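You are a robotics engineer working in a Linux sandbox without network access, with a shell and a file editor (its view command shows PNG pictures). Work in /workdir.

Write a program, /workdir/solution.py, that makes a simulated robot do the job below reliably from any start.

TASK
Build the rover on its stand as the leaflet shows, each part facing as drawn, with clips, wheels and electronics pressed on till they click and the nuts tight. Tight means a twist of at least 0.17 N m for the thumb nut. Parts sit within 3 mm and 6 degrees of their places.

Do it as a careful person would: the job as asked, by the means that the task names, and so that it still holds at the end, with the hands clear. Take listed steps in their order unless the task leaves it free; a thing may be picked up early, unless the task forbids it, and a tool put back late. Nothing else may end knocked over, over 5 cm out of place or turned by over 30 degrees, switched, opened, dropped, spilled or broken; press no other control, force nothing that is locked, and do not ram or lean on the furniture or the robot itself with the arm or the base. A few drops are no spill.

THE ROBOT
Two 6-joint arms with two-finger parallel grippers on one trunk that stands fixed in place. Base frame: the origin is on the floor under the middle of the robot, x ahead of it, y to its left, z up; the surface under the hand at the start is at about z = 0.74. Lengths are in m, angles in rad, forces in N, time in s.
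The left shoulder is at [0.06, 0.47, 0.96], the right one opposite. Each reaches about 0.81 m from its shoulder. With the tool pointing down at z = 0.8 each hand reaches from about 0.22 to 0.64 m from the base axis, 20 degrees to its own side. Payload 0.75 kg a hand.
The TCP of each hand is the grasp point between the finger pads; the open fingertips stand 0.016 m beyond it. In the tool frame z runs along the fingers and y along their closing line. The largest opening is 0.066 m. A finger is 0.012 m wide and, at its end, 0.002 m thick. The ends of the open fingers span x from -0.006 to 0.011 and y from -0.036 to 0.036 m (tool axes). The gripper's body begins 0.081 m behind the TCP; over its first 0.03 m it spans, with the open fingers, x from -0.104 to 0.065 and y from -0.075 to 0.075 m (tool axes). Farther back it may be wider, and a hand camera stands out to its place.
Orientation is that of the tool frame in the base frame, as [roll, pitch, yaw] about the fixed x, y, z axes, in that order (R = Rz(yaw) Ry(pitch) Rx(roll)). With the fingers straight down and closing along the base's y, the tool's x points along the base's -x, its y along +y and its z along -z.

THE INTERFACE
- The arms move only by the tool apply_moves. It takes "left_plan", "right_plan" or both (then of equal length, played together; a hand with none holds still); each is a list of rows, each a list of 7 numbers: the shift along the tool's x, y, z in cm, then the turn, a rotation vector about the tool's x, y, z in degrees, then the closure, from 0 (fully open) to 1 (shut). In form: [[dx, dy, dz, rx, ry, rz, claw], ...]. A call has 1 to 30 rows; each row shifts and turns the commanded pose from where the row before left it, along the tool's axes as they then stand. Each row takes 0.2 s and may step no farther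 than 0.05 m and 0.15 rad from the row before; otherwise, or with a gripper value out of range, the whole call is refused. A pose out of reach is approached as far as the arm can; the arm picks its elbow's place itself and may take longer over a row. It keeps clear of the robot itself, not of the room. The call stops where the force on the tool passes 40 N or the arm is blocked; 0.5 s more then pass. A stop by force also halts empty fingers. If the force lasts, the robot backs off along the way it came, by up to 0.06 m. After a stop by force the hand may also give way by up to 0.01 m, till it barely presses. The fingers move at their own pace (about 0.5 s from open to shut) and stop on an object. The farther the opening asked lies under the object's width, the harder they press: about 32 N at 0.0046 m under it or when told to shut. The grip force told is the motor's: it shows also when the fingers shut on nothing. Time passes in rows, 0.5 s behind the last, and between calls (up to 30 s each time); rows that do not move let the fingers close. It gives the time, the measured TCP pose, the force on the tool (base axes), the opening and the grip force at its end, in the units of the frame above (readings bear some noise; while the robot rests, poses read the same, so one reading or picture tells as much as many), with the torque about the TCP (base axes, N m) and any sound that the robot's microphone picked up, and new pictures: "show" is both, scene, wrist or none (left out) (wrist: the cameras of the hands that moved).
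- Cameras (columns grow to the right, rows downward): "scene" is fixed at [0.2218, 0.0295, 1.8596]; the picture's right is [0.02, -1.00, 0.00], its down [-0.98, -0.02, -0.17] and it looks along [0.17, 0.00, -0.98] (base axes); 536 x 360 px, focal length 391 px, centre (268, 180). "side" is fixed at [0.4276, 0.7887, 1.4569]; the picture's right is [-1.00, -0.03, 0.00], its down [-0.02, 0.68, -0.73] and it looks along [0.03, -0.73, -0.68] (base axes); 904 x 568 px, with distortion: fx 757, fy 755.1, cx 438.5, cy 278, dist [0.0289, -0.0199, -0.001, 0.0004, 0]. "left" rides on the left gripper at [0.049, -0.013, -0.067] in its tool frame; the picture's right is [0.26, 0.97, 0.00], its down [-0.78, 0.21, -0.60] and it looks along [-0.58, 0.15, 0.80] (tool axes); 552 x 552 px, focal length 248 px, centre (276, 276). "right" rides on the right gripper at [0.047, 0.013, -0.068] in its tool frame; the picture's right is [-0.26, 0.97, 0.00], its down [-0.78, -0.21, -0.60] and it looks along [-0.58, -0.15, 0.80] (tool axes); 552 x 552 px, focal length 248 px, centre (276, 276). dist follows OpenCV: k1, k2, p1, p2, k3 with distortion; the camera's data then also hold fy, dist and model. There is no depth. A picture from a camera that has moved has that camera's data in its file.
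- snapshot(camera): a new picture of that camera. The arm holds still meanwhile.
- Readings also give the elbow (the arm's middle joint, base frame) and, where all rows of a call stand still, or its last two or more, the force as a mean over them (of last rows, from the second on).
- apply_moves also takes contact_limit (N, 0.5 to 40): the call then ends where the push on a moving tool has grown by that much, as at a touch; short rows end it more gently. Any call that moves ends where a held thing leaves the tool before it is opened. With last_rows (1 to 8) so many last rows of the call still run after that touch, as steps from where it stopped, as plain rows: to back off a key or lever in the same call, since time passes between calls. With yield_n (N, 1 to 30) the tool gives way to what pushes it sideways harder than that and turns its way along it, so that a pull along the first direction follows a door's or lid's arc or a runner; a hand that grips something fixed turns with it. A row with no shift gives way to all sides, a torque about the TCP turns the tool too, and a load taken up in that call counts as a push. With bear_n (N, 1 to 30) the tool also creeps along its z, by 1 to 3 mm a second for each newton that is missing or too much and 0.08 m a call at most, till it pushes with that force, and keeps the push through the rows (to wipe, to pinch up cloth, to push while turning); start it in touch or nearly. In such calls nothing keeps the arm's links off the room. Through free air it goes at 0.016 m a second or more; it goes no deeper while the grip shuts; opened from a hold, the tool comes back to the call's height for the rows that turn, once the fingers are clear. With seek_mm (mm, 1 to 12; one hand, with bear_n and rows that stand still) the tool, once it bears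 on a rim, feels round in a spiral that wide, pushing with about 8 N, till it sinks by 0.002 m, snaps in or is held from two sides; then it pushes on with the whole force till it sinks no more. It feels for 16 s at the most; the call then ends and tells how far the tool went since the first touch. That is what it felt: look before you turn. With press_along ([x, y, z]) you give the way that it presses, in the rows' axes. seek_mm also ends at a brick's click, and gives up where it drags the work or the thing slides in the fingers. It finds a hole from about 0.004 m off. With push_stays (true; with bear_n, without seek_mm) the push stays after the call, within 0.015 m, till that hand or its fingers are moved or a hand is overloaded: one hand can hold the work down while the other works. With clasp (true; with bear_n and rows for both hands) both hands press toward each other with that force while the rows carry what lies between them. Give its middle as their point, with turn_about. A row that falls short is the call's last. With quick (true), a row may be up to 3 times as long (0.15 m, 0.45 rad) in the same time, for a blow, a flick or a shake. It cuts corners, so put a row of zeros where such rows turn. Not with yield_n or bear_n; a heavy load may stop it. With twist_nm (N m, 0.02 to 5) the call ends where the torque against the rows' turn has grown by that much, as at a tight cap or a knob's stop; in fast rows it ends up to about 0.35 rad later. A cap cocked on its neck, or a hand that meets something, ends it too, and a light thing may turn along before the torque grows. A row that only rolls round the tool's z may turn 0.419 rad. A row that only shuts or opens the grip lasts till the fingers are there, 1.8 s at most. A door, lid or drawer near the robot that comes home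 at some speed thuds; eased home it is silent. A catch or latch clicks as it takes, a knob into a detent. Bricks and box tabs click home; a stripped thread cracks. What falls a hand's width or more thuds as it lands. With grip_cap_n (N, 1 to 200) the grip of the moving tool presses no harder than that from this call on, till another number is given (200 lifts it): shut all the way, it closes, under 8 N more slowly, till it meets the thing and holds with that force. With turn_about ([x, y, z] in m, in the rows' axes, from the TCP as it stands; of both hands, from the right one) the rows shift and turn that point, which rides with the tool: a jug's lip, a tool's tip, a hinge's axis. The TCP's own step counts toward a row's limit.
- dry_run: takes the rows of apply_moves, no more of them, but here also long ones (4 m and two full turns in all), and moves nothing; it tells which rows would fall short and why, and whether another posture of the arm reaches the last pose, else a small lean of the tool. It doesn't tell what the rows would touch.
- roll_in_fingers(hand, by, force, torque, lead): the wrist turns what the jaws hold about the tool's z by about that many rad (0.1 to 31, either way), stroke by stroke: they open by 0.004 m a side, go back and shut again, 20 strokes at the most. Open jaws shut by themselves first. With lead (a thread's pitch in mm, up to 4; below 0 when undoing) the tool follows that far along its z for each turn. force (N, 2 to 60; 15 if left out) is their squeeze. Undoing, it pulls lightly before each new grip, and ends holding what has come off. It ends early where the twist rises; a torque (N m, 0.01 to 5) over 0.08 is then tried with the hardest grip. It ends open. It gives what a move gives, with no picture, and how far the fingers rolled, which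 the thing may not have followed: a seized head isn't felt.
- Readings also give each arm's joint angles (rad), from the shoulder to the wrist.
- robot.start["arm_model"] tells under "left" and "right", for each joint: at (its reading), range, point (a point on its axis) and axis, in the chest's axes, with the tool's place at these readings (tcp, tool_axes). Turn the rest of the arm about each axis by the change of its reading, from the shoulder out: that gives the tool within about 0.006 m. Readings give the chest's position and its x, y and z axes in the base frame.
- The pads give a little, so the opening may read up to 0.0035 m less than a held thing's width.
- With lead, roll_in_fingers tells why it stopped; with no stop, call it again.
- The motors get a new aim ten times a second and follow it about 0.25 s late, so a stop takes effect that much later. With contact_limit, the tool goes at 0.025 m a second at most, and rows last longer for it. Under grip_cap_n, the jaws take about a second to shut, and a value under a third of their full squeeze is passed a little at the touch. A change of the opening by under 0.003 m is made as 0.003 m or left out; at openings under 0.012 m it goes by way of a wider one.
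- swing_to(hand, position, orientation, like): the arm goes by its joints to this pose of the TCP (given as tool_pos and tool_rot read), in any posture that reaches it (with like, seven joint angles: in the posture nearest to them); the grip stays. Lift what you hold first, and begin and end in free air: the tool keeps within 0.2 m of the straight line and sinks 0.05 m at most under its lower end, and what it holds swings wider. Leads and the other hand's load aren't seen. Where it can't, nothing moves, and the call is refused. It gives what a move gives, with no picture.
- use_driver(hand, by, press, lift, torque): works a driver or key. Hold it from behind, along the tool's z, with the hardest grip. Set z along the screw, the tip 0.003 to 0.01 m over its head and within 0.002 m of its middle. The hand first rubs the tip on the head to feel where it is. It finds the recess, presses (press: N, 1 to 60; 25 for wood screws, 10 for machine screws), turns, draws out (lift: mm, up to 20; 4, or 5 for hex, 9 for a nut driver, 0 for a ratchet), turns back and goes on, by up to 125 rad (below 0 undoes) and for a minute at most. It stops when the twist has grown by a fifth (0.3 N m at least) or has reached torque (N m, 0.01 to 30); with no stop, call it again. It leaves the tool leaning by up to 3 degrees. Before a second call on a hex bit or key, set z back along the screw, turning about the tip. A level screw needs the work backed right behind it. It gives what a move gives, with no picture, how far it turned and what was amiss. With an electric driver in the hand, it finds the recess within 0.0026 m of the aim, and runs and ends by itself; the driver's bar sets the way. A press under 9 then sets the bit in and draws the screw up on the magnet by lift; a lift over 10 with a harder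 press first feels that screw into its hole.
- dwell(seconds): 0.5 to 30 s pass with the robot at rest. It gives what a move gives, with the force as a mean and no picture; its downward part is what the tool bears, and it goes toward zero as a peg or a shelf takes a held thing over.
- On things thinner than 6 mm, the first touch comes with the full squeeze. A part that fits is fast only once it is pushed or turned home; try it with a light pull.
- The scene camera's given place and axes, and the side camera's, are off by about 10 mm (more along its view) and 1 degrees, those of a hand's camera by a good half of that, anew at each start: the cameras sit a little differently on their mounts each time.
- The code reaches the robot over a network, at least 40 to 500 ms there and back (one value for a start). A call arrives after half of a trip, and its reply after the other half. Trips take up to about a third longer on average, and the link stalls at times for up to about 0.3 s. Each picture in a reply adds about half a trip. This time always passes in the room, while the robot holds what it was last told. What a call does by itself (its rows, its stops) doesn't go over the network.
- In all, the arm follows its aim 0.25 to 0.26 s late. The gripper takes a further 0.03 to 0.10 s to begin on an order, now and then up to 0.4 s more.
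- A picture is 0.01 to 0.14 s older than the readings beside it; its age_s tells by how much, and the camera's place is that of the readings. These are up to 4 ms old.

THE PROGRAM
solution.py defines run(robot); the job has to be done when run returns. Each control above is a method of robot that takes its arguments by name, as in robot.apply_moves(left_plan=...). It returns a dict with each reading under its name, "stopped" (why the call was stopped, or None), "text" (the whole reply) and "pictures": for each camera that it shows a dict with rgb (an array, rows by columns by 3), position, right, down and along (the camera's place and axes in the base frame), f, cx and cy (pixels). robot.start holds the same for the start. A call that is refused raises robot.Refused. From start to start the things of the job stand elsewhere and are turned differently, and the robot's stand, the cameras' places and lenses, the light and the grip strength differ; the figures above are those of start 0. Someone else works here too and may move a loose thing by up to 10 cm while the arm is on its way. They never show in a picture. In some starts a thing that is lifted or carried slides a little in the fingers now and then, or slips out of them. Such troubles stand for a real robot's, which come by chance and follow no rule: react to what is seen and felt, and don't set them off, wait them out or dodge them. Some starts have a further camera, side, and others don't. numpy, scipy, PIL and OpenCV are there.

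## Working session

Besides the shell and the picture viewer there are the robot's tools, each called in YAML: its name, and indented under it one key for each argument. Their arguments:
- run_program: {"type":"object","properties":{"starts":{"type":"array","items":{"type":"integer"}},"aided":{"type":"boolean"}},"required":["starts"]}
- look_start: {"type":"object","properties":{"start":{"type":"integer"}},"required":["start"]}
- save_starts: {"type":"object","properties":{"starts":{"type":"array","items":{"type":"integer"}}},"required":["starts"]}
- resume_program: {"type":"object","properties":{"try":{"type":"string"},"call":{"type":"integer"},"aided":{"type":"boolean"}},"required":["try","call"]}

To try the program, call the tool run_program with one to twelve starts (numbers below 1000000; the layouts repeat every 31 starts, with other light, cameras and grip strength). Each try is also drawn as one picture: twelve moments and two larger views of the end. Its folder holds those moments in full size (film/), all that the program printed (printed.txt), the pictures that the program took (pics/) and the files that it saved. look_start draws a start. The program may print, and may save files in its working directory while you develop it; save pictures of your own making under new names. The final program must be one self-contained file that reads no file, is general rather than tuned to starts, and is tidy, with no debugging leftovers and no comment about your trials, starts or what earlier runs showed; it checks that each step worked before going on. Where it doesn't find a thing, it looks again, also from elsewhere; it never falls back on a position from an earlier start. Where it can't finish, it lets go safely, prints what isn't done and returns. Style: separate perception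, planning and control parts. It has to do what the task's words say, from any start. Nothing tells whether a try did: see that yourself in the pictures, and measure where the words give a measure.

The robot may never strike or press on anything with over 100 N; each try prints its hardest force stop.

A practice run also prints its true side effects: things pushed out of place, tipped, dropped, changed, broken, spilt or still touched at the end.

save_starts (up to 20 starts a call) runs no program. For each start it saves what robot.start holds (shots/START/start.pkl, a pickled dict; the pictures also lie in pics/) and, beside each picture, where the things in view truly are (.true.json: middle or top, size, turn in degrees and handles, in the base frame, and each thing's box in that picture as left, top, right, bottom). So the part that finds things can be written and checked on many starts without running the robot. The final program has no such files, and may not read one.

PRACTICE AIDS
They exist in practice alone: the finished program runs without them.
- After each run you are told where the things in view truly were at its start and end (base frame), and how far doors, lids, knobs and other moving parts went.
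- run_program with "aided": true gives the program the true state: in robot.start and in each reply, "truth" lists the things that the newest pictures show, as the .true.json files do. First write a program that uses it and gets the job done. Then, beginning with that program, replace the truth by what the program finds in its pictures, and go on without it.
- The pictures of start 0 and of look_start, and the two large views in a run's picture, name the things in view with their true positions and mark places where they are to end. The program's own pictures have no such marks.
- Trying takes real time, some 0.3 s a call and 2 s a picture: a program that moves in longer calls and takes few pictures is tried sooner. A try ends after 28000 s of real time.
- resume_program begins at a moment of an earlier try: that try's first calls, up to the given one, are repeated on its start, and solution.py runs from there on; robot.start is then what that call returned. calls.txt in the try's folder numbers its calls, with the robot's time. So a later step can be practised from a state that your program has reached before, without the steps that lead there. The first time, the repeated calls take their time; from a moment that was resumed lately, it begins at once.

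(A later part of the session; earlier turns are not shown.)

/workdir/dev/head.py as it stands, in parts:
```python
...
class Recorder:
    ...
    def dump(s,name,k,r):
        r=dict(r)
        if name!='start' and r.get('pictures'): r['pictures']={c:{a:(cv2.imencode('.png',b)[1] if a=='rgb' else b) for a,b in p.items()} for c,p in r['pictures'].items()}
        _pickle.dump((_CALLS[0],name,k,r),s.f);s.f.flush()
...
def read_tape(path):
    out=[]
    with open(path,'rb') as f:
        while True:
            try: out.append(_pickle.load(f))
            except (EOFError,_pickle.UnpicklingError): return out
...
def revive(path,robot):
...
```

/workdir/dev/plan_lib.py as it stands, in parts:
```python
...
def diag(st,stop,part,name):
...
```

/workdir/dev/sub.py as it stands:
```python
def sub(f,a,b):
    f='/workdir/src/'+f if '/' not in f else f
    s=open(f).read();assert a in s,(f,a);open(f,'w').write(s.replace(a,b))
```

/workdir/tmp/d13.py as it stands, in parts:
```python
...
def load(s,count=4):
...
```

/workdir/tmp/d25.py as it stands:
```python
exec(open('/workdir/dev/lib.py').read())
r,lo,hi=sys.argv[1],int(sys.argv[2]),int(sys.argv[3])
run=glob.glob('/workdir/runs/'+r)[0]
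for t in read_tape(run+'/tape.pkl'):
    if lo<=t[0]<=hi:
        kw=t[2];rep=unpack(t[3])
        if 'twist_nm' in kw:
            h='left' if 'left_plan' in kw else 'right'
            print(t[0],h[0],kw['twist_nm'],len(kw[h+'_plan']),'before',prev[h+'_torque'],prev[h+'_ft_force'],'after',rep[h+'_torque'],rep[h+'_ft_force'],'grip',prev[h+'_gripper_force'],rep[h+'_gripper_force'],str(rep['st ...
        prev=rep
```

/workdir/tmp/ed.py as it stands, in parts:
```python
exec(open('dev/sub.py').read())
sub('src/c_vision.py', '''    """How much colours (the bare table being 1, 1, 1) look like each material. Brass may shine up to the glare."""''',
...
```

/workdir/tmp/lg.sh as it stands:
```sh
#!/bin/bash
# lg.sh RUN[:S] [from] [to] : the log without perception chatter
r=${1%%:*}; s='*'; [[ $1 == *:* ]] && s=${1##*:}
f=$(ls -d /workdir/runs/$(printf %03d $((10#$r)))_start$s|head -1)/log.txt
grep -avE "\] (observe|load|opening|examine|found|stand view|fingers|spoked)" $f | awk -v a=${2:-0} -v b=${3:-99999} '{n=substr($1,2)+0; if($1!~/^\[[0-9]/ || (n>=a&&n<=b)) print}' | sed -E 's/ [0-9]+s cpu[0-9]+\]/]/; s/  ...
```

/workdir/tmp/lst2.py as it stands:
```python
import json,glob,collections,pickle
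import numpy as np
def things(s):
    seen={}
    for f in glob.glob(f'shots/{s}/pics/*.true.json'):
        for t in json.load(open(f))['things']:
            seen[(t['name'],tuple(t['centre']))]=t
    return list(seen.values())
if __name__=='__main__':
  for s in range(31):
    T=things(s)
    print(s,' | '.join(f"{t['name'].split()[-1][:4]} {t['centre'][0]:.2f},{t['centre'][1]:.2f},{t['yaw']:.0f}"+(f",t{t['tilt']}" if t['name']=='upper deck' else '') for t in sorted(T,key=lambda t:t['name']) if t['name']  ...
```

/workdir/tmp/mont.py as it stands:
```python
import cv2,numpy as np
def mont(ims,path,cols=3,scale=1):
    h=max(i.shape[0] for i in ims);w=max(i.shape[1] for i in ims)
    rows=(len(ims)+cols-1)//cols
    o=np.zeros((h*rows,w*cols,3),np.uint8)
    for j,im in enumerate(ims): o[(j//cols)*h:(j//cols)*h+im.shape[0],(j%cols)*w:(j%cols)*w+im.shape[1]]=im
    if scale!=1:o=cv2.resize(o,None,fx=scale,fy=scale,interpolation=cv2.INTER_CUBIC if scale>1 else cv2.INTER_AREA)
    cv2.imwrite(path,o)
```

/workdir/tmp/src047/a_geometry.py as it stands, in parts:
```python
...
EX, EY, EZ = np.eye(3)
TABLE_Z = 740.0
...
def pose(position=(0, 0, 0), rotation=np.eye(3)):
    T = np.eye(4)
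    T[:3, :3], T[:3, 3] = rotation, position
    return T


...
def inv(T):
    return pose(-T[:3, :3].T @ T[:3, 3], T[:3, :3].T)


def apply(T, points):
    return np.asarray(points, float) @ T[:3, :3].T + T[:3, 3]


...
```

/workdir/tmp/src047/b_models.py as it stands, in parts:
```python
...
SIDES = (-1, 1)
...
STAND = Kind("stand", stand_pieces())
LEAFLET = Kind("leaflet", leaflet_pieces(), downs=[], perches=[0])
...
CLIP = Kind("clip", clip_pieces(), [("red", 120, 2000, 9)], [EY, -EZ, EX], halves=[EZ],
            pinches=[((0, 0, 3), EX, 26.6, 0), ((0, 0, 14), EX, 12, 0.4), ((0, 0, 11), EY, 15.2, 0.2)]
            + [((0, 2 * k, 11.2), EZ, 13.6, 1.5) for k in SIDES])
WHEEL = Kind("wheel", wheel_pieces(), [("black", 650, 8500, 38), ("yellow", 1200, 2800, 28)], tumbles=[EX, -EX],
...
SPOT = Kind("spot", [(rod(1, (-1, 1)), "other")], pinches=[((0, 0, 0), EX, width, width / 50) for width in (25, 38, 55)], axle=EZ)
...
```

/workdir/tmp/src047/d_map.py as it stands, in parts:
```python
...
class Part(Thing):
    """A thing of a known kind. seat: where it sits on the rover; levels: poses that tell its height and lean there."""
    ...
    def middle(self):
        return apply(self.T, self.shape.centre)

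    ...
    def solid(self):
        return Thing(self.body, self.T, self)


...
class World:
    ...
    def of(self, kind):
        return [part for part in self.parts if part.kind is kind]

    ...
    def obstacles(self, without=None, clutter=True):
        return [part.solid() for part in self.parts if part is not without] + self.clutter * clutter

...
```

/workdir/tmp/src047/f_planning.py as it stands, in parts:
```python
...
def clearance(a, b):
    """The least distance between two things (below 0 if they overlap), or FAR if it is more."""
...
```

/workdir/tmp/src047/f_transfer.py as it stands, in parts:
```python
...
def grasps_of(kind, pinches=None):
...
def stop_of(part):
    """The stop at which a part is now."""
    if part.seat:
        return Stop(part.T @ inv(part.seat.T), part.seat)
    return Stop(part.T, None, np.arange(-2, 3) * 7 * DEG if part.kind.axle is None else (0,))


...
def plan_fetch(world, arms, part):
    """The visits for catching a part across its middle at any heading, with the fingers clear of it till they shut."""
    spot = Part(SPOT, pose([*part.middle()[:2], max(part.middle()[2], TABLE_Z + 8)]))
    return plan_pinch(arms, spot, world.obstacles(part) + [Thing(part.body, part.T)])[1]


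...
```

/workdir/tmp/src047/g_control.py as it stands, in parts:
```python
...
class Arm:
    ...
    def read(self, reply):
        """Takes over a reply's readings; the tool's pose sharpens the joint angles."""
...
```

```bash
cd /workdir; python3 tmp/d25.py 047_start325 571 780 2>&1 | tail -1 >/dev/null; sed -i 's/^run=glob/prev=None\nrun=glob/; s/if .twist_nm. in kw:/if "twist_nm" in kw and prev:/' tmp/d25.py; python3 tmp/d25.py 047_start325 560 780
```

```text
564 r 0.15 14 before [0.06, -0.07, -0.05] [-12.6, -9.9, 3.0] after [0.25, 0.01, 0.04] [-10.1, -14.2, 1.3] grip 32.6 32.9 None
570 r 0.15 13 before [-0.22, 0.13, 0.2] [8.8, 5.1, 6.6] after [0.19, -0.02, 0.08] [-9.3, -14.6, 4.0] grip 32.9 33.4 None
576 r 0.15 14 before [-0.08, -0.15, -0.05] [-0.7, -0.8, 4.1] after [0.32, 0.0, 0.07] [-8.9, -13.5, 1.7] grip 33.1 32.8 None
582 r 0.15 14 before [0.16, -0.2, -0.17] [-14.0, -10.6, 1.7] after [0.26, 0.03, 0.07] [-8.5, -14.6, -0.1] grip 33.4 33.3 None
588 r 0.15 14 before [-0.2, -0.01, 0.08] [-2.4, -2.6, 3.2] after [0.26, 0.06, 0.08] [-10.3, -14.4, 1.7] grip 33.2 32.8 None
594 r 0.15 14 before [-0.16, -0.13, 0.03] [-0.9, 0.1, 4.2] after [0.23, -0.04, 0.06] [-9.2, -14.0, 2.4] grip 33.0 33.4 None
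600 r 0.15 14 before [0.07, -0.29, -0.18] [-13.7, -11.0, 3.3] after [-0.27, 0.09, -0.04] [4.3, 4.2, -0.6] grip 32.7 33.3 stopped in row 8 
609 r 0.25 5 before [0.17, -0.1, -0.18] [-7.5, -4.0, 2.1] after [-0.02, 0.32, 0.15] [12.3, 11.7, -3.9] grip 33.3 32.5 None
617 r 0.15 14 before [-0.16, 0.02, 0.12] [1.6, 0.6, 3.3] after [0.2, 0.14, 0.19] [-10.6, -15.3, -0.6] grip 32.7 33.5 None
625 r 0.15 13 before [-0.17, 0.13, 0.22] [8.3, 6.2, 5.9] after [0.21, -0.04, 0.35] [-9.5, -15.7, 0.9] grip 33.3 33.4 None
633 r 0.15 14 before [0.22, -0.17, -0.17] [-13.8, -11.9, 0.2] after [0.07, -0.21, -0.14] [-12.2, -9.6, -1.9] grip 33.2 32.9 stopped in row 3 
642 r 0.25 6 before [-0.24, 0.21, 0.22] [7.8, 4.6, 6.9] after [-0.03, 0.33, 0.33] [14.3, 13.2, -4.0] grip 33.4 33.1 None
650 r 0.15 12 before [-0.22, 0.04, 0.13] [1.9, 1.3, 3.8] after [0.28, -0.01, 0.33] [-9.6, -15.5, 0.3] grip 32.5 33.2 None
658 r 0.15 13 before [-0.21, 0.05, 0.17] [1.6, 1.0, 4.3] after [0.27, -0.1, 0.35] [-10.1, -15.8, 1.2] grip 33.1 32.8 None
666 r 0.15 12 before [-0.25, 0.14, 0.15] [5.4, 3.2, 5.3] after [0.15, -0.08, 0.3] [-10.2, -17.0, 2.1] grip 33.2 32.6 None
674 r 0.15 12 before [0.19, -0.19, -0.21] [-15.7, -11.2, 1.8] after [0.01, -0.21, -0.17] [-12.2, -8.7, -0.1] grip 32.9 33.3 stopped in row 3 
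683 r 0.25 6 before [-0.21, 0.16, 0.21] [5.8, 3.9, 5.2] after [0.0, 0.31, 0.38] [12.7, 12.0, -3.6] grip 32.6 32.6 None
691 r 0.15 13 before [-0.17, 0.07, 0.16] [1.7, -0.2, 5.1] after [0.19, 0.0, 0.28] [-9.4, -14.3, 0.7] grip 32.9 33.1 None
699 r 0.15 13 before [-0.29, 0.17, 0.16] [6.5, 3.1, 4.9] after [0.18, -0.05, 0.34] [-10.1, -16.3, 0.3] grip 33.1 32.9 None
707 r 0.15 13 before [0.04, 0.05, 0.01] [-1.6, -2.3, 5.0] after [0.08, -0.31, -0.26] [-11.1, -7.5, -1.2] grip 32.7 32.5 stopped in row 4 
716 r 0.25 5 before [0.06, 0.01, -0.06] [10.7, 8.4, 0.4] after [-0.07, 0.26, 0.09] [12.6, 12.5, 0.3] grip 32.9 33.0 None
724 r 0.15 12 before [-0.16, 0.17, 0.24] [9.9, 6.6, 7.2] after [0.16, -0.02, 0.24] [-7.9, -14.3, 1.1] grip 33.0 33.1 None
732 r 0.15 12 before [-0.11, -0.08, -0.03] [-0.2, 0.3, 2.5] after [-0.03, -0.3, -0.16] [-10.5, -7.9, -1.6] grip 33.2 33.6 stopped in row 3 
741 r 0.25 5 before [0.2, -0.23, -0.21] [-14.8, -11.8, 1.8] after [0.02, -0.23, -0.13] [-11.4, -8.1, -0.3] grip 33.3 32.8 stopped in row 4 
750 r 0.15 13 before [-0.19, 0.19, 0.22] [10.4, 6.9, 6.0] after [0.17, 0.0, 0.18] [-9.7, -15.0, 0.8] grip 32.9 33.0 None
758 r 0.15 12 before [-0.08, -0.35, -0.16] [-6.5, -4.0, 3.6] after [-0.02, -0.31, -0.23] [-11.3, -7.8, -0.9] grip 33.0 33.1 stopped in row 3 
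767 r 0.25 5 before [0.2, -0.31, -0.27] [-15.1, -10.1, 0.9] after [0.08, -0.25, -0.14] [-11.8, -9.0, -0.7] grip 33.2 33.0 stopped in row 4 
776 r 0.15 12 before [-0.19, 0.12, 0.24] [12.1, 7.7, 4.9] after [0.15, 0.03, 0.2] [-10.6, -16.1, -0.2] grip 33.3 33.0 None
```

```bash
cd /workdir; cat > tmp/d26.py <<'EOF'
exec(open('/workdir/dev/lib.py').read())
import re,pickle
out=[]
for run in sorted(glob.glob('/workdir/runs/04[37]_start*')):
    turns={};strokes={}
    for l in open(run+'/log.txt',errors='ignore'):
        m=re.match(r'\[(\d+)[^\]]*\] (turn|stroke) (.*)',l)
        if m: (turns if m.group(2)=='turn' else strokes)[int(m.group(1))]=m.group(3).split()
    cur=None;prev=None
    for t in read_tape(run+'/tape.pkl'):
        kw=t[2];rep=t[3]
        if t[0]-1 in strokes or t[0]==1 and 0 in strokes: cur=[run[-12:],strokes[t[0]-1][1:],[]];out.append(cur)
        if 'twist_nm' in kw and cur:
            h='left' if 'left_plan' in kw else 'right'
            tr=turns.get(t[0]) or turns.get(t[0]+1)
            if tr: cur[2].append((float(tr[0]),kw['twist_nm'],bool(rep['stopped']),prev[h+'_torque'][2],rep[h+'_torque'][2],int(tr[3])))
        if isinstance(rep,dict) and 'left_torque' in rep: prev=rep
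pickle.dump(out,open('tmp/nuts.pkl','wb'))
EOF
python3 tmp/d26.py; cat > tmp/d27.py <<'EOF'
import pickle,numpy as np
for run,st,rows in pickle.load(open('tmp/nuts.pkl','rb')):
    if len(rows)<3: continue
    free=[r[4] for r in rows if not r[2] and r[0]<30]
    early=[f'{r[0]:.0f}' for r in rows if r[2] and r[0]<30]
    late=' '.join((f"{r[0]:.0f}"+('T' if r[1]>.2 else '')+('!' if r[2] else f"({(r[4]-np.median(free or [0]))*100:.0f})")) for r in rows if r[0]>=34.5)
    print(run[-3:],''.join(st).replace("'",'').replace('left','l').replace('right','r'),f'{np.median(free or [0])*100:.0f}±{np.std(free or [0])*100:.0f}',','.join(early),'|',late[:110])
EOF
python3 tmp/d27.py
```

```text
101 (r,16,20) 8±2  | 36(-5) 38(1) 40(27) 41! 42T(14) 42!
101 (l,11,25) 8±3  | 35(1) 36(-2) 38(2) 39! 39T! 39!
101 (r,26,0) 4±4  | 35(-4) 38! 38T! 38!
101 (l,26,0) 2±4  | 35(-1) 38! 39T! 39!
103 (r,21,10) 8±2  | 36(-3) 39(19) 39! 40T(4) 40!
103 (r,13,30) 10±3  | 35(-2) 36! 37T(-6) 39(20) 39! 40T(1) 40!
103 (r,26,0) 4±4  | 35(2) 38(10) 38! 39T! 39!
103 (r,26,0) 4±3  | 35(6) 38! 39T! 39!
106 (r,26,5) 6±2  | 35(2) 38! 38T! 38!
106 (r,14,25) 7±3  | 34(2) 36(-2) 38(-1) 38! 39T(-1) 40!
106 (r,14,0) 2±4  | 34(2) 36(4) 38(16) 38! 39T! 39!
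106 (l,26,0) 5±2  | 35(1) 38(5) 38! 39T! 39!
112 (r,13,35) 10±2  | 35(-1) 37(1) 38(18) 39! 40T(9) 40!
112 (l,11,30) 7±3  | 35(5) 36(4) 38(0) 39(1) 40(6) 40! 41T! 41!
112 (r,26,0) 4±4  | 35(-4) 38! 38T! 38!
112 (l,26,0) 4±3  | 35(4) 38! 39T! 39!
116 (r,23,5) 4±1  | 37(-1) 38! 38T! 39!
116 (r,12,25) 6±3 26 | 35(3) 36(1) 38(21) 40(20) 40! 40T! 40!
116 (r,26,0) 0±1  | 35(6) 38! 39T! 39!
116 (r,26,0) 3±3  | 35(0) 38! 39T(31) 39!
121 (r,13,30) 9±2  | 35(-1) 37(-2) 38(32) 38! 39T(18) 41(13) 41! 42T(-1) 44(16) 45(15) 45! 46T! 47(19) 48! 48T(15) 50(27) 50! 50T! 
121 (l,9,35) 8±3  | 35(-8) 36(4) 37(1) 38(5) 39(36) 40! 40T(29) 40!
121 (r,26,0) 4±1  | 35(0) 38! 38T! 38!
121 (l,26,0) 3±3  | 35(5) 38(6) 38! 39T! 39!
t93 (l,6,35) 7±3  | 35(-2) 36(-1) 36(2) 37(1) 38(3) 38! 39T! 39!
t93 (l,16,30) 10±2  | 36(-2) 38(8) 39! 39T! 39!
t93 (l,26,0) 2±2  | 35(0) 38! 38T! 38!
t95 (r,12,35) 13±3  | 35(-1) 37(-2) 38(13) 40(23) 41! 41T! 43(35) 43! 43T! 43!
t95 (l,7,45) 12±3  | 35(-1) 36(-6) 37(-3) 38(-1) 38(16) 39! 40T(24) 40!
t95 (r,26,0) 4±4  | 35(-6) 38! 38T! 38!
t95 (r,16,20) 12±2  | 36(2) 38(1) 38! 38T! 38!
t96 (r,14,35) 8±3  | 34(1) 36(4) 38(24) 40(16) 41! 41T(12) 42!
t96 (l,10,25) 7±3  | 35(-1) 36(3) 38(7) 39(0) 39! 40T(5) 40!
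t96 (r,26,0) 0±2  | 35(8) 38! 38T! 38!
t96 (l,26,0) 6±2  | 35(-2) 38! 38T! 38!
t99 (l,8,30) 10±2  | 35(4) 36(6) 37(1) 38(20) 39(25) 39! 40T! 40!
t99 (l,18,15) 7±2  | 36(0) 38(14) 38! 39T(10) 39!
t99 (l,26,0) 3±2  | 35(1) 38! 38T! 38!
t99 (l,26,0) 2±3  | 35(-4) 38! 38T! 39!
311 (r,13,25) 7±2  | 35(-2) 37(3) 38! 38T! 40(38) 42(35) 42! 43T(17) 43!
311 (r,9,35) 8±3 20,23,24,24,28,29 | 35(4) 36(5) 38(0) 39(42) 39! 39T(18) 39!
311 (r,26,0) 2±2  | 35(3) 38! 38T! 38!
311 (r,26,5) 6±2  | 35(-3) 38(24) 38!
311 (r,26,5) 0±0  | 38! 39T! 39!
317 (r,13,35) 9±3  | 35(9) 37(-2) 38! 39T(31) 39!
317 (l,11,30) 8±2  | 35(-1) 36(3) 38(6) 39(37) 39! 40T! 40!
317 (r,26,0) 4±2  | 35(0) 38! 38T! 39!
317 (l,26,0) 4±3  | 35(-2) 38(4) 38! 38T! 38!
325 (r,13,35) 9±3  | 36(-1) 37(-3) 38! 39T(6) 40(10) 42(26) 42! 43T(24) 44(24) 46(26) 48(21) 48! 49T(29) 50(19) 52(25) 52! 53T(0) 5
326 (l,20,20) 9±2  | 34(1) 37(3) 38! 39T(36) 39!
326 (l,26,0) 4±1  | 35(-2) 38! 38T! 39!
326 (l,26,0) -0±4  | 35(4) 38! 39T(30) 39!
326 (l,26,0) 0±3  | 35(3) 38! 39T(21) 39!
327 (r,14,25) 10±2  | 34(2) 36(-4) 38(22) 38! 39T! 39!
327 (r,6,35) 2±4  | 35(-0) 36(24) 36(-2) 37! 38T(22) 38!
327 (r,26,0) 3±2  | 35(4) 38! 38T! 39!
327 (r,26,0) 5±2  | 35(-6) 38! 39T! 39!
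328 (l,15,35) 12±3 28 | 35(2) 36! 37T(-2) 37!
328 (l,25,5) 7±3  | 37(-2) 38! 38T! 38!
328 (r,26,0) 1±2  | 35(-1) 38! 38T! 38!
328 (l,26,0) 2±3  | 35(5) 38(15) 39! 39T(24) 40!
330 (r,14,35) 7±3  | 34(0) 36(-2) 38(11) 40! 40T(14) 41!
330 (l,21,10) 5±2  | 36(-1) 39! 40T(25) 40!
330 (r,26,0) 3±3  | 35(-3) 38! 39T! 39!
330 (l,26,0) 5±3  | 35(-1) 38! 39T(22) 39!
331 (l,9,30) 10±2  | 35(-1) 36(2) 37(3) 38(2) 38! 39T(31) 39!
331 (l,19,20) 8±3  | 35(0) 38(7) 40(14) 43(-4) 43! 44T(35) 46(29) 46! 47T! 47!
331 (l,26,0) 4±2  | 35(0) 38! 39T! 39!
331 (l,26,0) 4±4  | 35(-2) 38(2) 39! 39T(18) 40!
334 (l,6,35) 12±4  | 35(-5) 36(0) 36(2) 37(6) 38(-2) 38(23) 38! 39T(11) 39!
334 (l,15,25) 11±2  | 35(0) 37(-1) 38! 38T! 38!
334 (l,26,0) 4±1  | 35(-1) 38! 39T!
334 (l,26,0) 0±0  | 39! 39T! 39!
334 (l,26,0) 1±2  | 35(3) 38! 39T(9) 39!
336 (r,20,15) 10±4  | 34(-4) 37(2) 38! 39T! 39!
336 (r,12,25) 9±5  | 35(4) 37(4) 37! 38T(1) 38!
336 (r,26,0) 4±3  | 35(-3) 38(12) 39! 39T! 39!
336 (r,26,0) 6±3  | 35(3) 38! 39T! 39!
337 (l,11,15) 6±2  | 35(5) 36(-2) 38(0) 38! 39T(9) 39!
337 (l,26,0) 6±3  | 35(-2) 38! 38T! 38!
337 (l,26,0) 6±2  | 35(2) 38! 38T! 38!
337 (l,26,0) 0±2  | 35(-4) 38! 38T! 39!
```

```bash
cd /workdir; grep -ah HEARD runs/04[37]_start*/log.txt | sed -E 's/.*HEARD //' | sort | uniq -c; for r in 311 327 334 337 336 331 330; do echo == $r; tmp/lg.sh 047:$r | grep -B5 -A2 TROUBLE | cut -c1-190; done
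```

```text
    148 snap
== 311
[652] advance [ -5.15 -0.49 -48.07] [48.05] [-5.4 9.6 2.46]
[657] before [ 0.08 -1.83 -64.53] [ 0.01 -0.02 0.16]
[658] probe [0.74 1.64 0.01] -0.0 [ -0.96 0.85 -64.49] [64.48] [ 0.53 -0.74 8.45]
[663] before [ 0.46 -1.26 -64.47] [ 0.1 -0.1 -0.07]
[664] probe [-0.37 1.76 0. ] 0.0 [ -0.71 -0. -64.43] [64.43] [-1.77 1.79 7.4 ]
[667] TROUBLE the spacer does not go home in its seat
[668] plan spacer inf
[680] checkpoint 11
--
[1485] turn 38.4 False 0 25 [-0.59 0.86 2.58] 22.2 []
[1489] reached [-1.72 -0.15 -1.17]
[1491] STOPPED right stopped in row 3 (right hand): the torque grew by the amount asked; the commanded pose is now the measured one
[1492] turn 38.4 True 1 0 [-1.77 2.76 -2.44] 22.6 []
[1498] reached [ 3.08 -3.74 -7.18]
[1500] TROUBLE the open fingers meet something
[1501] stroke 0.56 ('right', 26, 5)
[1508] reached [-0.45 0.74 0.42]
== 327
[711] advance [-0.06 0.56 -4.09] [4.09] [-12.16 -8.19 6.29]
[711] seated [-0.06 0.56 -4.09]
[714] checkpoint 14
[714] stroke 1.59 ('right', 9, 30)
[721] reached [ 0.96 -1.57 -8.39]
[723] TROUBLE the open fingers meet something
[723] stroke 1.92 ('right', 6, 35)
[729] reached [ 0.28 -2.79 -0.03]
== 334
[1060] turn 38.5 True 3 0 [ 0.42 1.09 -4. ] 22.9 []
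[1063] misfit thumb nut 1 0.81 [ 0.63 0.82 -1.06 -0.08 0.14 -0. ]
[1063] checkpoint 15
[1063] plan thumb nut 4.0 | r w24 [ 542. -373. 741.] tilt 25 | r w24 [457. 61. 830.] tilt 25 
[1067] pinpoint thumb nut 0.05 0.7
[1067] TROUBLE the thumb nut is not where it was
[1072] plan thumb nut 4.0 | r w24 [ 540. -442. 740.] tilt 25 | r w24 [457. 61. 830.] tilt 25 
[1074] pinpoint thumb nut 1.0 0.8
--
[1176] reached [-0.51 0.47 -0.91]
[1178] STOPPED left stopped in row 5 (left hand): the torque grew by the amount asked; the commanded pose is now the measured one
[1179] turn 38.8 True 2 4 [0.48 0.59 1.18] 22.4 []
[1185] reached [-1.17 1.63 -5.26]
[1187] STOPPED left stopped in row 6 (left hand): the held thing left the tool; the commanded pose is now the measured one
[1187] TROUBLE the arm was stopped
[1191] stroke 0.53 ('left', 26, 0)
[1198] reached [ 0.13 -0.41 0.45]
== 337
[82] plan battery 3.8 | l w38 [334. 360. 740.] tilt 5 | l w38 [392. 100. 784.] tilt 5 
[84] pinpoint battery 0.96 0.8
[88] reached [-0.77 0.26 0.06]
[89] settle 0.83 [ 0.11 0.39 -0.25 -0.1 0.17 -0.11] pinch at [ 3.3 -0. 11.62]
[90] STOPPED left stopped in row 9 (left hand): the held thing left the tool; the commanded pose is now the measured one
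[90] TROUBLE the arm was stopped
[101] plan battery 3.9 | l w38 [331. 361. 740.] tilt 5 | l w38 [391. 100. 784.] tilt 5 
[104] pinpoint battery 0.95 0.6
== 336
[196] seated [-0.53 -0.31 -0.96]
[199] misfit battery 1 0.96 [ 0.72 0.43 0.84 -0.13 -0.27 0.04]
[199] checkpoint 2
[199] plan motor 4.0 | r w19 [292. -30. 750.] tilt 5 | r w19 [501. -63. 795.] tilt 5 
[201] pinpoint motor 0.07 1.0
[201] TROUBLE the motor is not where it was
[206] plan motor 3.8 | r w19 [339. -77. 751.] tilt 10 | r w19 [501. -63. 795.] tilt 10 
[208] pinpoint motor 0.93 1.5
--
[360] seated [ 0.98 1.49 -0.24]
[363] checkpoint 7
[366] overhang 0.09 6.7
[367] misfit wheel 1 0.14 [-0.37 -0.76 0.58 0.28 -0. 0.38]
[369] misfit wheel 3 0.1 [-0.21 -0.37 -0.11 0.31 -0.01 -1.47]
[374] TROUBLE the wheel is not in its seat
[375] plan wheel 10.5 | r w63 [ 521. -199. 753.] tilt 45 | r w63 [ 325. -105. 772.] tilt 45 | r w26 [ 325. -105. 772.] tilt 4 | r w26 [ 523. -168. 796.] tilt 5 
[377] pinpoint wheel 0.63 0.4
== 331
[505] before [ -0.68 -1.18 -25.48] [-0.25 0.07 -0.07]
[506] SLIP [-6.03 -0.35 4.2 0.62 -3.85 0.53] 0.06 0.76 22 241
[506] probe [-0. 0. 0.] 0.0 [ 0.46 0.58 -8.3 ] [11.39 6.67 9.66 5.48] [3.39 3.57 2.49]
[507] advance [ 0.84 -0.97 -4.43] [4.27 4.64 4.24 4.56] [14.36 13.95 -2.08]
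[508] advance [ 0.13 -2. -4.22] [4.2 4.06 4.38 4.26] [-12.61 -13.82 4.65]
[513] TROUBLE the upper deck has shifted in the fingers
[514] plan upper deck 3.8 | r w10 [479. 94. 829.] tilt 51 
[519] before [ -1.18 -0.84 -25.08] [-0.17 0.17 -0.09]
== 330
[89] plan chassis 3.4 | l w58 [414. 264. 764.] tilt 0 | l w58 [426. 48. 784.] tilt 0 
[93] pinpoint chassis 0.7 0.6
[97] reached [ 1.04 -0.52 0.55]
[98] settle 0.6 [-0.05 -0.36 -0.19 0.14 0.1 0.03] pinch at [ 4.07 0.03 11.17]
[100] STOPPED left stopped in row 9 (left hand): the held thing left the tool; the commanded pose is now the measured one
[100] TROUBLE the arm was stopped on its way
[115] plan chassis 3.9 | l w58 [474. 181. 758.] tilt 11 | l w58 [425. 48. 784.] tilt 0 
[120] pinpoint chassis 0.71 0.4
--
[450] advance [0.02 0.25 1.83] [-1.83] [-0.98 1. 4.26]
[450] seated [0.02 0.25 1.83]
[453] misfit spacer 1 0.66 [ 0.76 -0.16 -0.23 -0.05 0.71 0. ]
[453] checkpoint 11
[453] plan spacer inf
[458] TROUBLE no spacer could be brought to its seat
[458] plan spacer 5.1 | l w12 [528. 39. 761.] tilt 15 | l w12 [354. 86. 805.] tilt 15 
[460] pinpoint spacer 0.64 1.7
```

```bash
cd /workdir; export OMP_NUM_THREADS=1 OPENBLAS_NUM_THREADS=1; tmp/lg.sh 047:339 62 84 | cut -c1-170; grep -a "opening" runs/047_start339/log.txt | sed -n 3,12p; cat > tmp/d28.py <<'EOF'
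exec(open('/workdir/dev/plan_lib.py').read())
for n in (62,113):
    st=revive(f'/workdir/runs/047_start339/state{n}.pkl',None);W=st.world;S=W.of(STAND)[0];L=W.of(LEAFLET)[0]
    p=max(W.of(CLIP),key=lambda p:p.middle()[0])
    near=sorted((round(clearance(p.solid(),o),1),o.part.kind.name if o.part else 'clutter') for o in W.obstacles(p))[:3]
    print(n,p.middle().round(),p.T[:3,:3].round(2).tolist(),'in stand',apply(inv(S.T),p.middle()).round(),'leaf',apply(inv(L.T),p.middle()).round(),near)
    diag(st,stop_of(p),p,'clip');v=plan_fetch(W,st.arms,p);print('   fetch',len(v),v and (v[0].arm.hand,v[0].grasp.width,v[0].T.round(2)))
    spot=Part(SPOT, pose([*p.middle()[:2], max(p.middle()[2], TABLE_Z + 8)]));W.parts.append(spot);diag(st,stop_of(spot),spot,'spot')
EOF
python3 tmp/d28.py | cut -c1-900; python3 tmp/lk.py 047:339 71,73,77,78,79,80 "(0,0,552,552,1,3)"; sed -n '/^def clip_pieces/,/^def /p' src/b_models.py
```

```text
[62] pinpoint motor 0.91 1.4
[62] checkpoint 0
[62] plan clip inf
[71] pinpoint clip 0.79 0.7
[75] reached [ 0.27 0.02 -0.15]
[78] TROUBLE the clip is not properly between the fingers
[84] plan beacon 7.5 | r w21 [ 503. -118. 751.] tilt 6 | r w21 [ 395. -194. 751.] tilt 6 | r w21 [ 395. -194. 751.] tilt 45 | r w21 [433. -3. 838.] tilt 45 
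[61 242s cpu49] opening 30 29.7 0.0
[69 278s cpu54] opening 49 48.9 0.1
[76 297s cpu55] opening 0 0.0 25.8
[77 299s cpu55] opening 49 49.1 0.0
[80 308s cpu55] opening 66.0 65.9 0.0
[85 328s cpu57] opening 32 32.1 0.0
[91 340s cpu58] opening 0 20.5 32.6
[97 354s cpu58] opening 32 31.6 0.1
[99 359s cpu59] opening 35 34.6 0.0
[105 372s cpu59] opening 0 22.4 33.1
62 [588. -27. 748.] [[0.02, -0.0, 1.0], [-1.0, 0.0, 0.02], [-0.0, -1.0, -0.0]] in stand [ 24. 118.   8.] leaf [-81. -47.   6.] [(25.2, 'stand'), (30.0, 'battery'), (30.0, 'beacon')]
    clip [588. -27. 748.] up [-0. -1. -0.] rw27t-40:stand rw27t-30:stand rw27t30:stand rw27t40:stand
   fetch 2 ('right', 38, array([[ -0.18,  -0.97,   0.18, 586.43],
       [ -0.68,   0.26,   0.68, -33.56],
       [ -0.71,   0.  ,  -0.71, 758.61],
       [  0.  ,   0.  ,   0.  ,   1.  ]]))
    spot [588. -27. 748.] up [0. 0. 1.] lw25t50:clip,stand lw38t50:stand lw55t50:stand rw25t-40:stand/clip,stand rw25t-30:stand/clip,stand rw25t30:clip,stand rw25t40:stand/clip,stand rw25t50:stand/clip,stand rw38t-40:stand/deck ,stand rw38t-30:stand rw38t30:stand rw38t40:stand rw38t50:stand/beaco,stand rw55t-40:stand/deck ,stand rw55t-30:stand rw55t30:stand rw55t40:stand rw55t50:stand/beaco,stand
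113 [575.  25. 747.] [[0.21, -0.0, -0.98], [0.98, -0.0, 0.21], [-0.0, -1.0, -0.0]] in stand [-29. 105.   8.] leaf [-89.   7.   5.] [(10.3, 'stand'), (30.0, 'battery'), (30.0, 'beacon')]
    clip [575.  25. 747.] up [-0. -1. -0.] lw27t-40:chass,clutt,stand/chass,stand lw27t-30:stand/chass,stand lw27t30:stand lw27t40:stand lw27t50:stand
   fetch 0 []
    spot [575.  25. 748.] up [0. 0. 1.] lw25t-40:chass,clip,stand/chass,clip,clutt,stand lw25t-30:clip,stand/chass,clip,stand lw25t30:clip,stand/stand lw25t40:chass,clip,stand/clip,stand lw25t50:chass,clip,stand/stand lw38t-40:chass,stand/chass,clutt,stand lw38t-30:stand/chass,stand lw38t30:stand lw38t40:chass,stand/stand lw38t50:chass,stand/stand lw55t-40:chass,stand/chass,clutt,stand lw55t-30:stand/chass,stand lw55t30:stand lw55t40:chass,stand/stand lw55t50:chass,stand/stand rw25t-40:clip,stand rw25t40:clip,stand rw25t50:clip,stand rw38t-40:stand rw38t40:stand rw38t50:stand rw55t-40:stand rw55t40:stand rw55t50:stand
no picture 73
no picture 77
no picture 78
no picture 79
def clip_pieces():
    depth = (-7.6, 7.6)
    legs = [(np.vstack([box((9.9 * k, 13.3 * k), depth, (-15.2, 4.4)), box((11.1 * k, 13.3 * k), depth, (-17.6,))]), "red")
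            for k in SIDES]
    return legs + [(box((-13.3, 13.3), depth, (4.4, 8.4)), "red"), (box((-6, 6), depth, (8.4, 18)), "red")]


def wheel_pieces():
```

View /workdir/tmp/a.png

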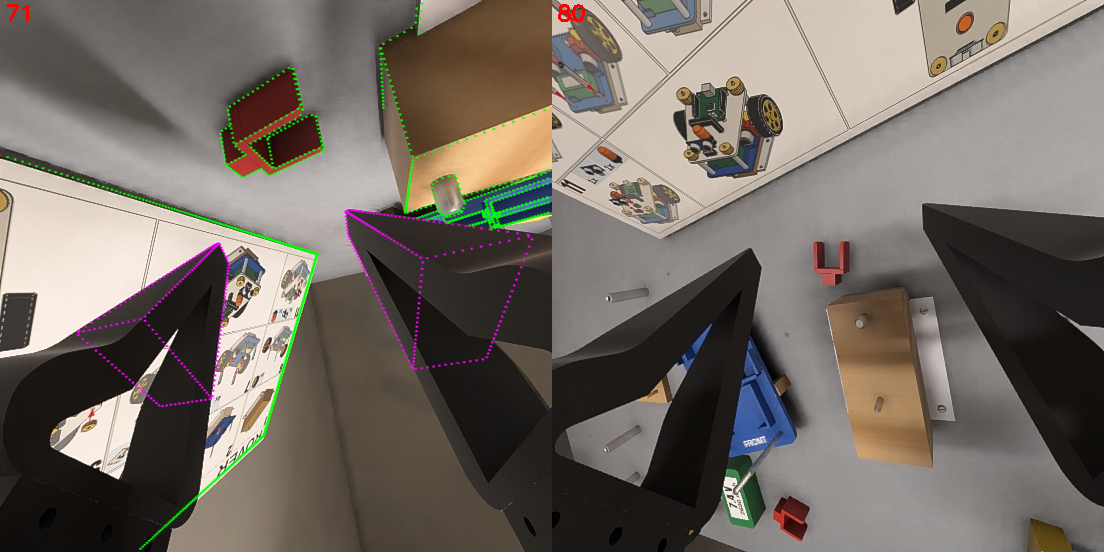

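```bash
cd /workdir; export OMP_NUM_THREADS=1 OPENBLAS_NUM_THREADS=1; cat > tmp/d29.py <<'EOF'
import glob,os,shutil,re
have={}
for run in sorted(glob.glob('/workdir/runs/04[2-7]_start*')):
    s=int(run.split('start')[-1]);ns=sorted(int(f.split('state')[-1][:-4]) for f in glob.glob(run+'/state*.pkl'))
    if ns and ns[0]<140 and os.path.exists(run+'/log.txt') and not run.split('/')[-1].startswith('044'): have[s%31]=f'{run}/state{ns[0]}.pkl'
print(sorted(set(range(31))-set(have)))
os.makedirs('/workdir/stocks_old',exist_ok=True)
for f in glob.glob('/workdir/stocks/*.pkl'): shutil.move(f,'/workdir/stocks_old/')
for k,f in have.items(): shutil.copy(f,f'/workdir/stocks/{k}.pkl')
print({k:v[14:26] for k,v in sorted(have.items())})
EOF
python3 tmp/d29.py; cat > tmp/e1.py <<'EOF'
exec(open('dev/sub.py').read())
sub('src/b_models.py','''            + [((0, 2 * k, 11.2), EZ, 13.6, 1.5) for k in SIDES])''','''            + [((0, 2 * k, 11.2), EZ, 13.6, 1.5) for k in SIDES] + [((13.5 * k, 0, -4.6), EZ, 26, 2) for k in SIDES])''')
EOF
python3 tmp/e1.py; grep -n "CARRY_ONLY =" src/*.py; python3 tmp/d28.py | cut -c1-400 | grep -v spot; cat > tmp/d30.py <<'EOF'
exec(open('/workdir/dev/plan_lib.py').read())
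print([(g.T[:3,2].round(2).tolist(),g.T[:3,3].round(1).tolist()) for g in grasps_of(CLIP) if g.width==26][::2])
EOF
python3 tmp/d30.py | cut -c1-1500
```

```text
[]
{0: '043_start93/', 1: '047_start311', 2: '043_start95/', 3: '046_start220', 4: '046_start221', 5: '046_start222', 6: '046_start223', 7: '047_start317', 8: '046_start225', 9: '046_start226', 10: '046_start227', 11: '046_start228', 12: '046_start229', 13: '046_start230', 14: '046_start231', 15: '047_start325', 16: '047_start326', 17: '047_start327', 18: '047_start328', 19: '045_start205', 20: '047_start330', 21: '047_start331', 22: '045_start208', 23: '045_start209', 24: '047_start334', 25: '045_start211', 26: '047_start336', 27: '047_start337', 28: '043_start121', 29: '047_start339', 30: '042_start92/'}
src/b_models.py:11:CARRY_ONLY = 1.5
62 [588. -27. 748.] [[0.02, -0.0, 1.0], [-1.0, 0.0, 0.02], [-0.0, -1.0, -0.0]] in stand [ 24. 118.   8.] leaf [-81. -47.   6.] [(25.2, 'stand'), (30.0, 'battery'), (30.0, 'beacon')]
    clip [588. -27. 748.] up [-0. -1. -0.] rw26t-40:OK2 rw26t40:OK4 rw26t50:OK2 rw27t-40:stand rw27t-30:stand rw27t30:stand rw27t40:stand
   fetch 2 ('right', 38, array([[ -0.18,  -0.97,   0.18, 586.43],
       [ -0.68,   0.26,   0.68, -33.56],
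       [ -0.71,   0.  ,  -0.71, 758.61],
       [  0.  ,   0.  ,   0.  ,   1.  ]]))
113 [575.  25. 747.] [[0.21, -0.0, -0.98], [0.98, -0.0, 0.21], [-0.0, -1.0, -0.0]] in stand [-29. 105.   8.] leaf [-89.   7.   5.] [(10.3, 'stand'), (30.0, 'battery'), (30.0, 'beacon')]
    clip [575.  25. 747.] up [-0. -1. -0.] lw27t-40:chass,clutt,stand/chass,stand lw27t-30:stand/chass,stand lw27t30:stand lw27t40:stand lw27t50:stand rw26t-40:stand rw26t40:stand
   fetch 0 []
[([0.26, -0.97, 0.0], [-13.7, 12.4, -4.6]), ([0.42, -0.91, 0.0], [-15.9, 12.1, -4.6]), ([0.57, -0.82, 0.0], [-17.9, 11.6, -4.6]), ([0.71, -0.71, 0.0], [-19.9, 10.6, -4.6]), ([0.82, -0.57, 0.0], [-21.6, 9.3, -4.6]), ([0.91, -0.42, 0.0], [-23.1, 7.8, -4.6]), ([0.97, -0.26, 0.0], [-24.3, 6.0, -4.6]), ([1.0, -0.09, 0.0], [-25.2, 4.0, -4.6]), ([1.0, 0.09, 0.0], [-25.7, 1.9, -4.6]), ([0.97, 0.26, 0.0], [-25.9, -0.2, -4.6]), ([0.91, 0.42, 0.0], [-25.6, -2.4, -4.6]), ([0.82, 0.57, 0.0], [-25.1, -4.4, -4.6]), ([0.71, 0.71, 0.0], [-24.1, -6.4, -4.6]), ([0.57, 0.82, 0.0], [-22.8, -8.1, -4.6]), ([0.42, 0.91, 0.0], [-21.3, -9.6, -4.6]), ([0.26, 0.97, 0.0], [-19.5, -10.8, -4.6]), ([0.09, 1.0, 0.0], [-17.5, -11.7, -4.6]), ([0.17, -0.98, 0.0], [-18.5, 11.3, -4.6]), ([0.34, -0.94, 0.0], [-20.4, 10.3, -4.6]), ([0.5, -0.87, 0.0], [-22.1, 8.9, -4.6]), ([0.64, -0.77, 0.0], [-23.5, 7.3, -4.6]), ([0.77, -0.64, 0.0], [-24.6, 5.4, -4.6]), ([0.87, -0.5, 0.0], [-25.4, 3.4, -4.6]), ([0.94, -0.34, 0.0], [-25.8, 1.3, -4.6]), ([0.98, -0.17, 0.0], [-25.8, -0.9, -4.6]), ([1.0, -0.0, 0.0], [-25.5, -3.0, -4.6]), ([0.98, 0.17, 0.0], [-24.8, -5.0, -4.6]), ([0.94, 0.34, 0.0], [-23.8, -6.9, -4.6]), ([0.87, 0.5, 0.0], [-22.4, -8.6, -4.6]), ([0.77, 0.64, 0.0], [-20.8, -10.0, -4.6]), ([0.64, 0.77, 0.0], [-18.9, -11.1, -4.6]), ([0.5, 0.87, 0.0], [-16.9, -11.9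, -4.6]), ([0.34, 0.94, 0.0], [-14.8, -12.3, -4.6]), ([-0.26, 0.97, 0.0], [13.7, -12.4, -4.6]), ([-0.42, 0.91, 0.0], [15.9, -12.1, -4.6]), ([-0.57, 0.82, 0.0], [1
```

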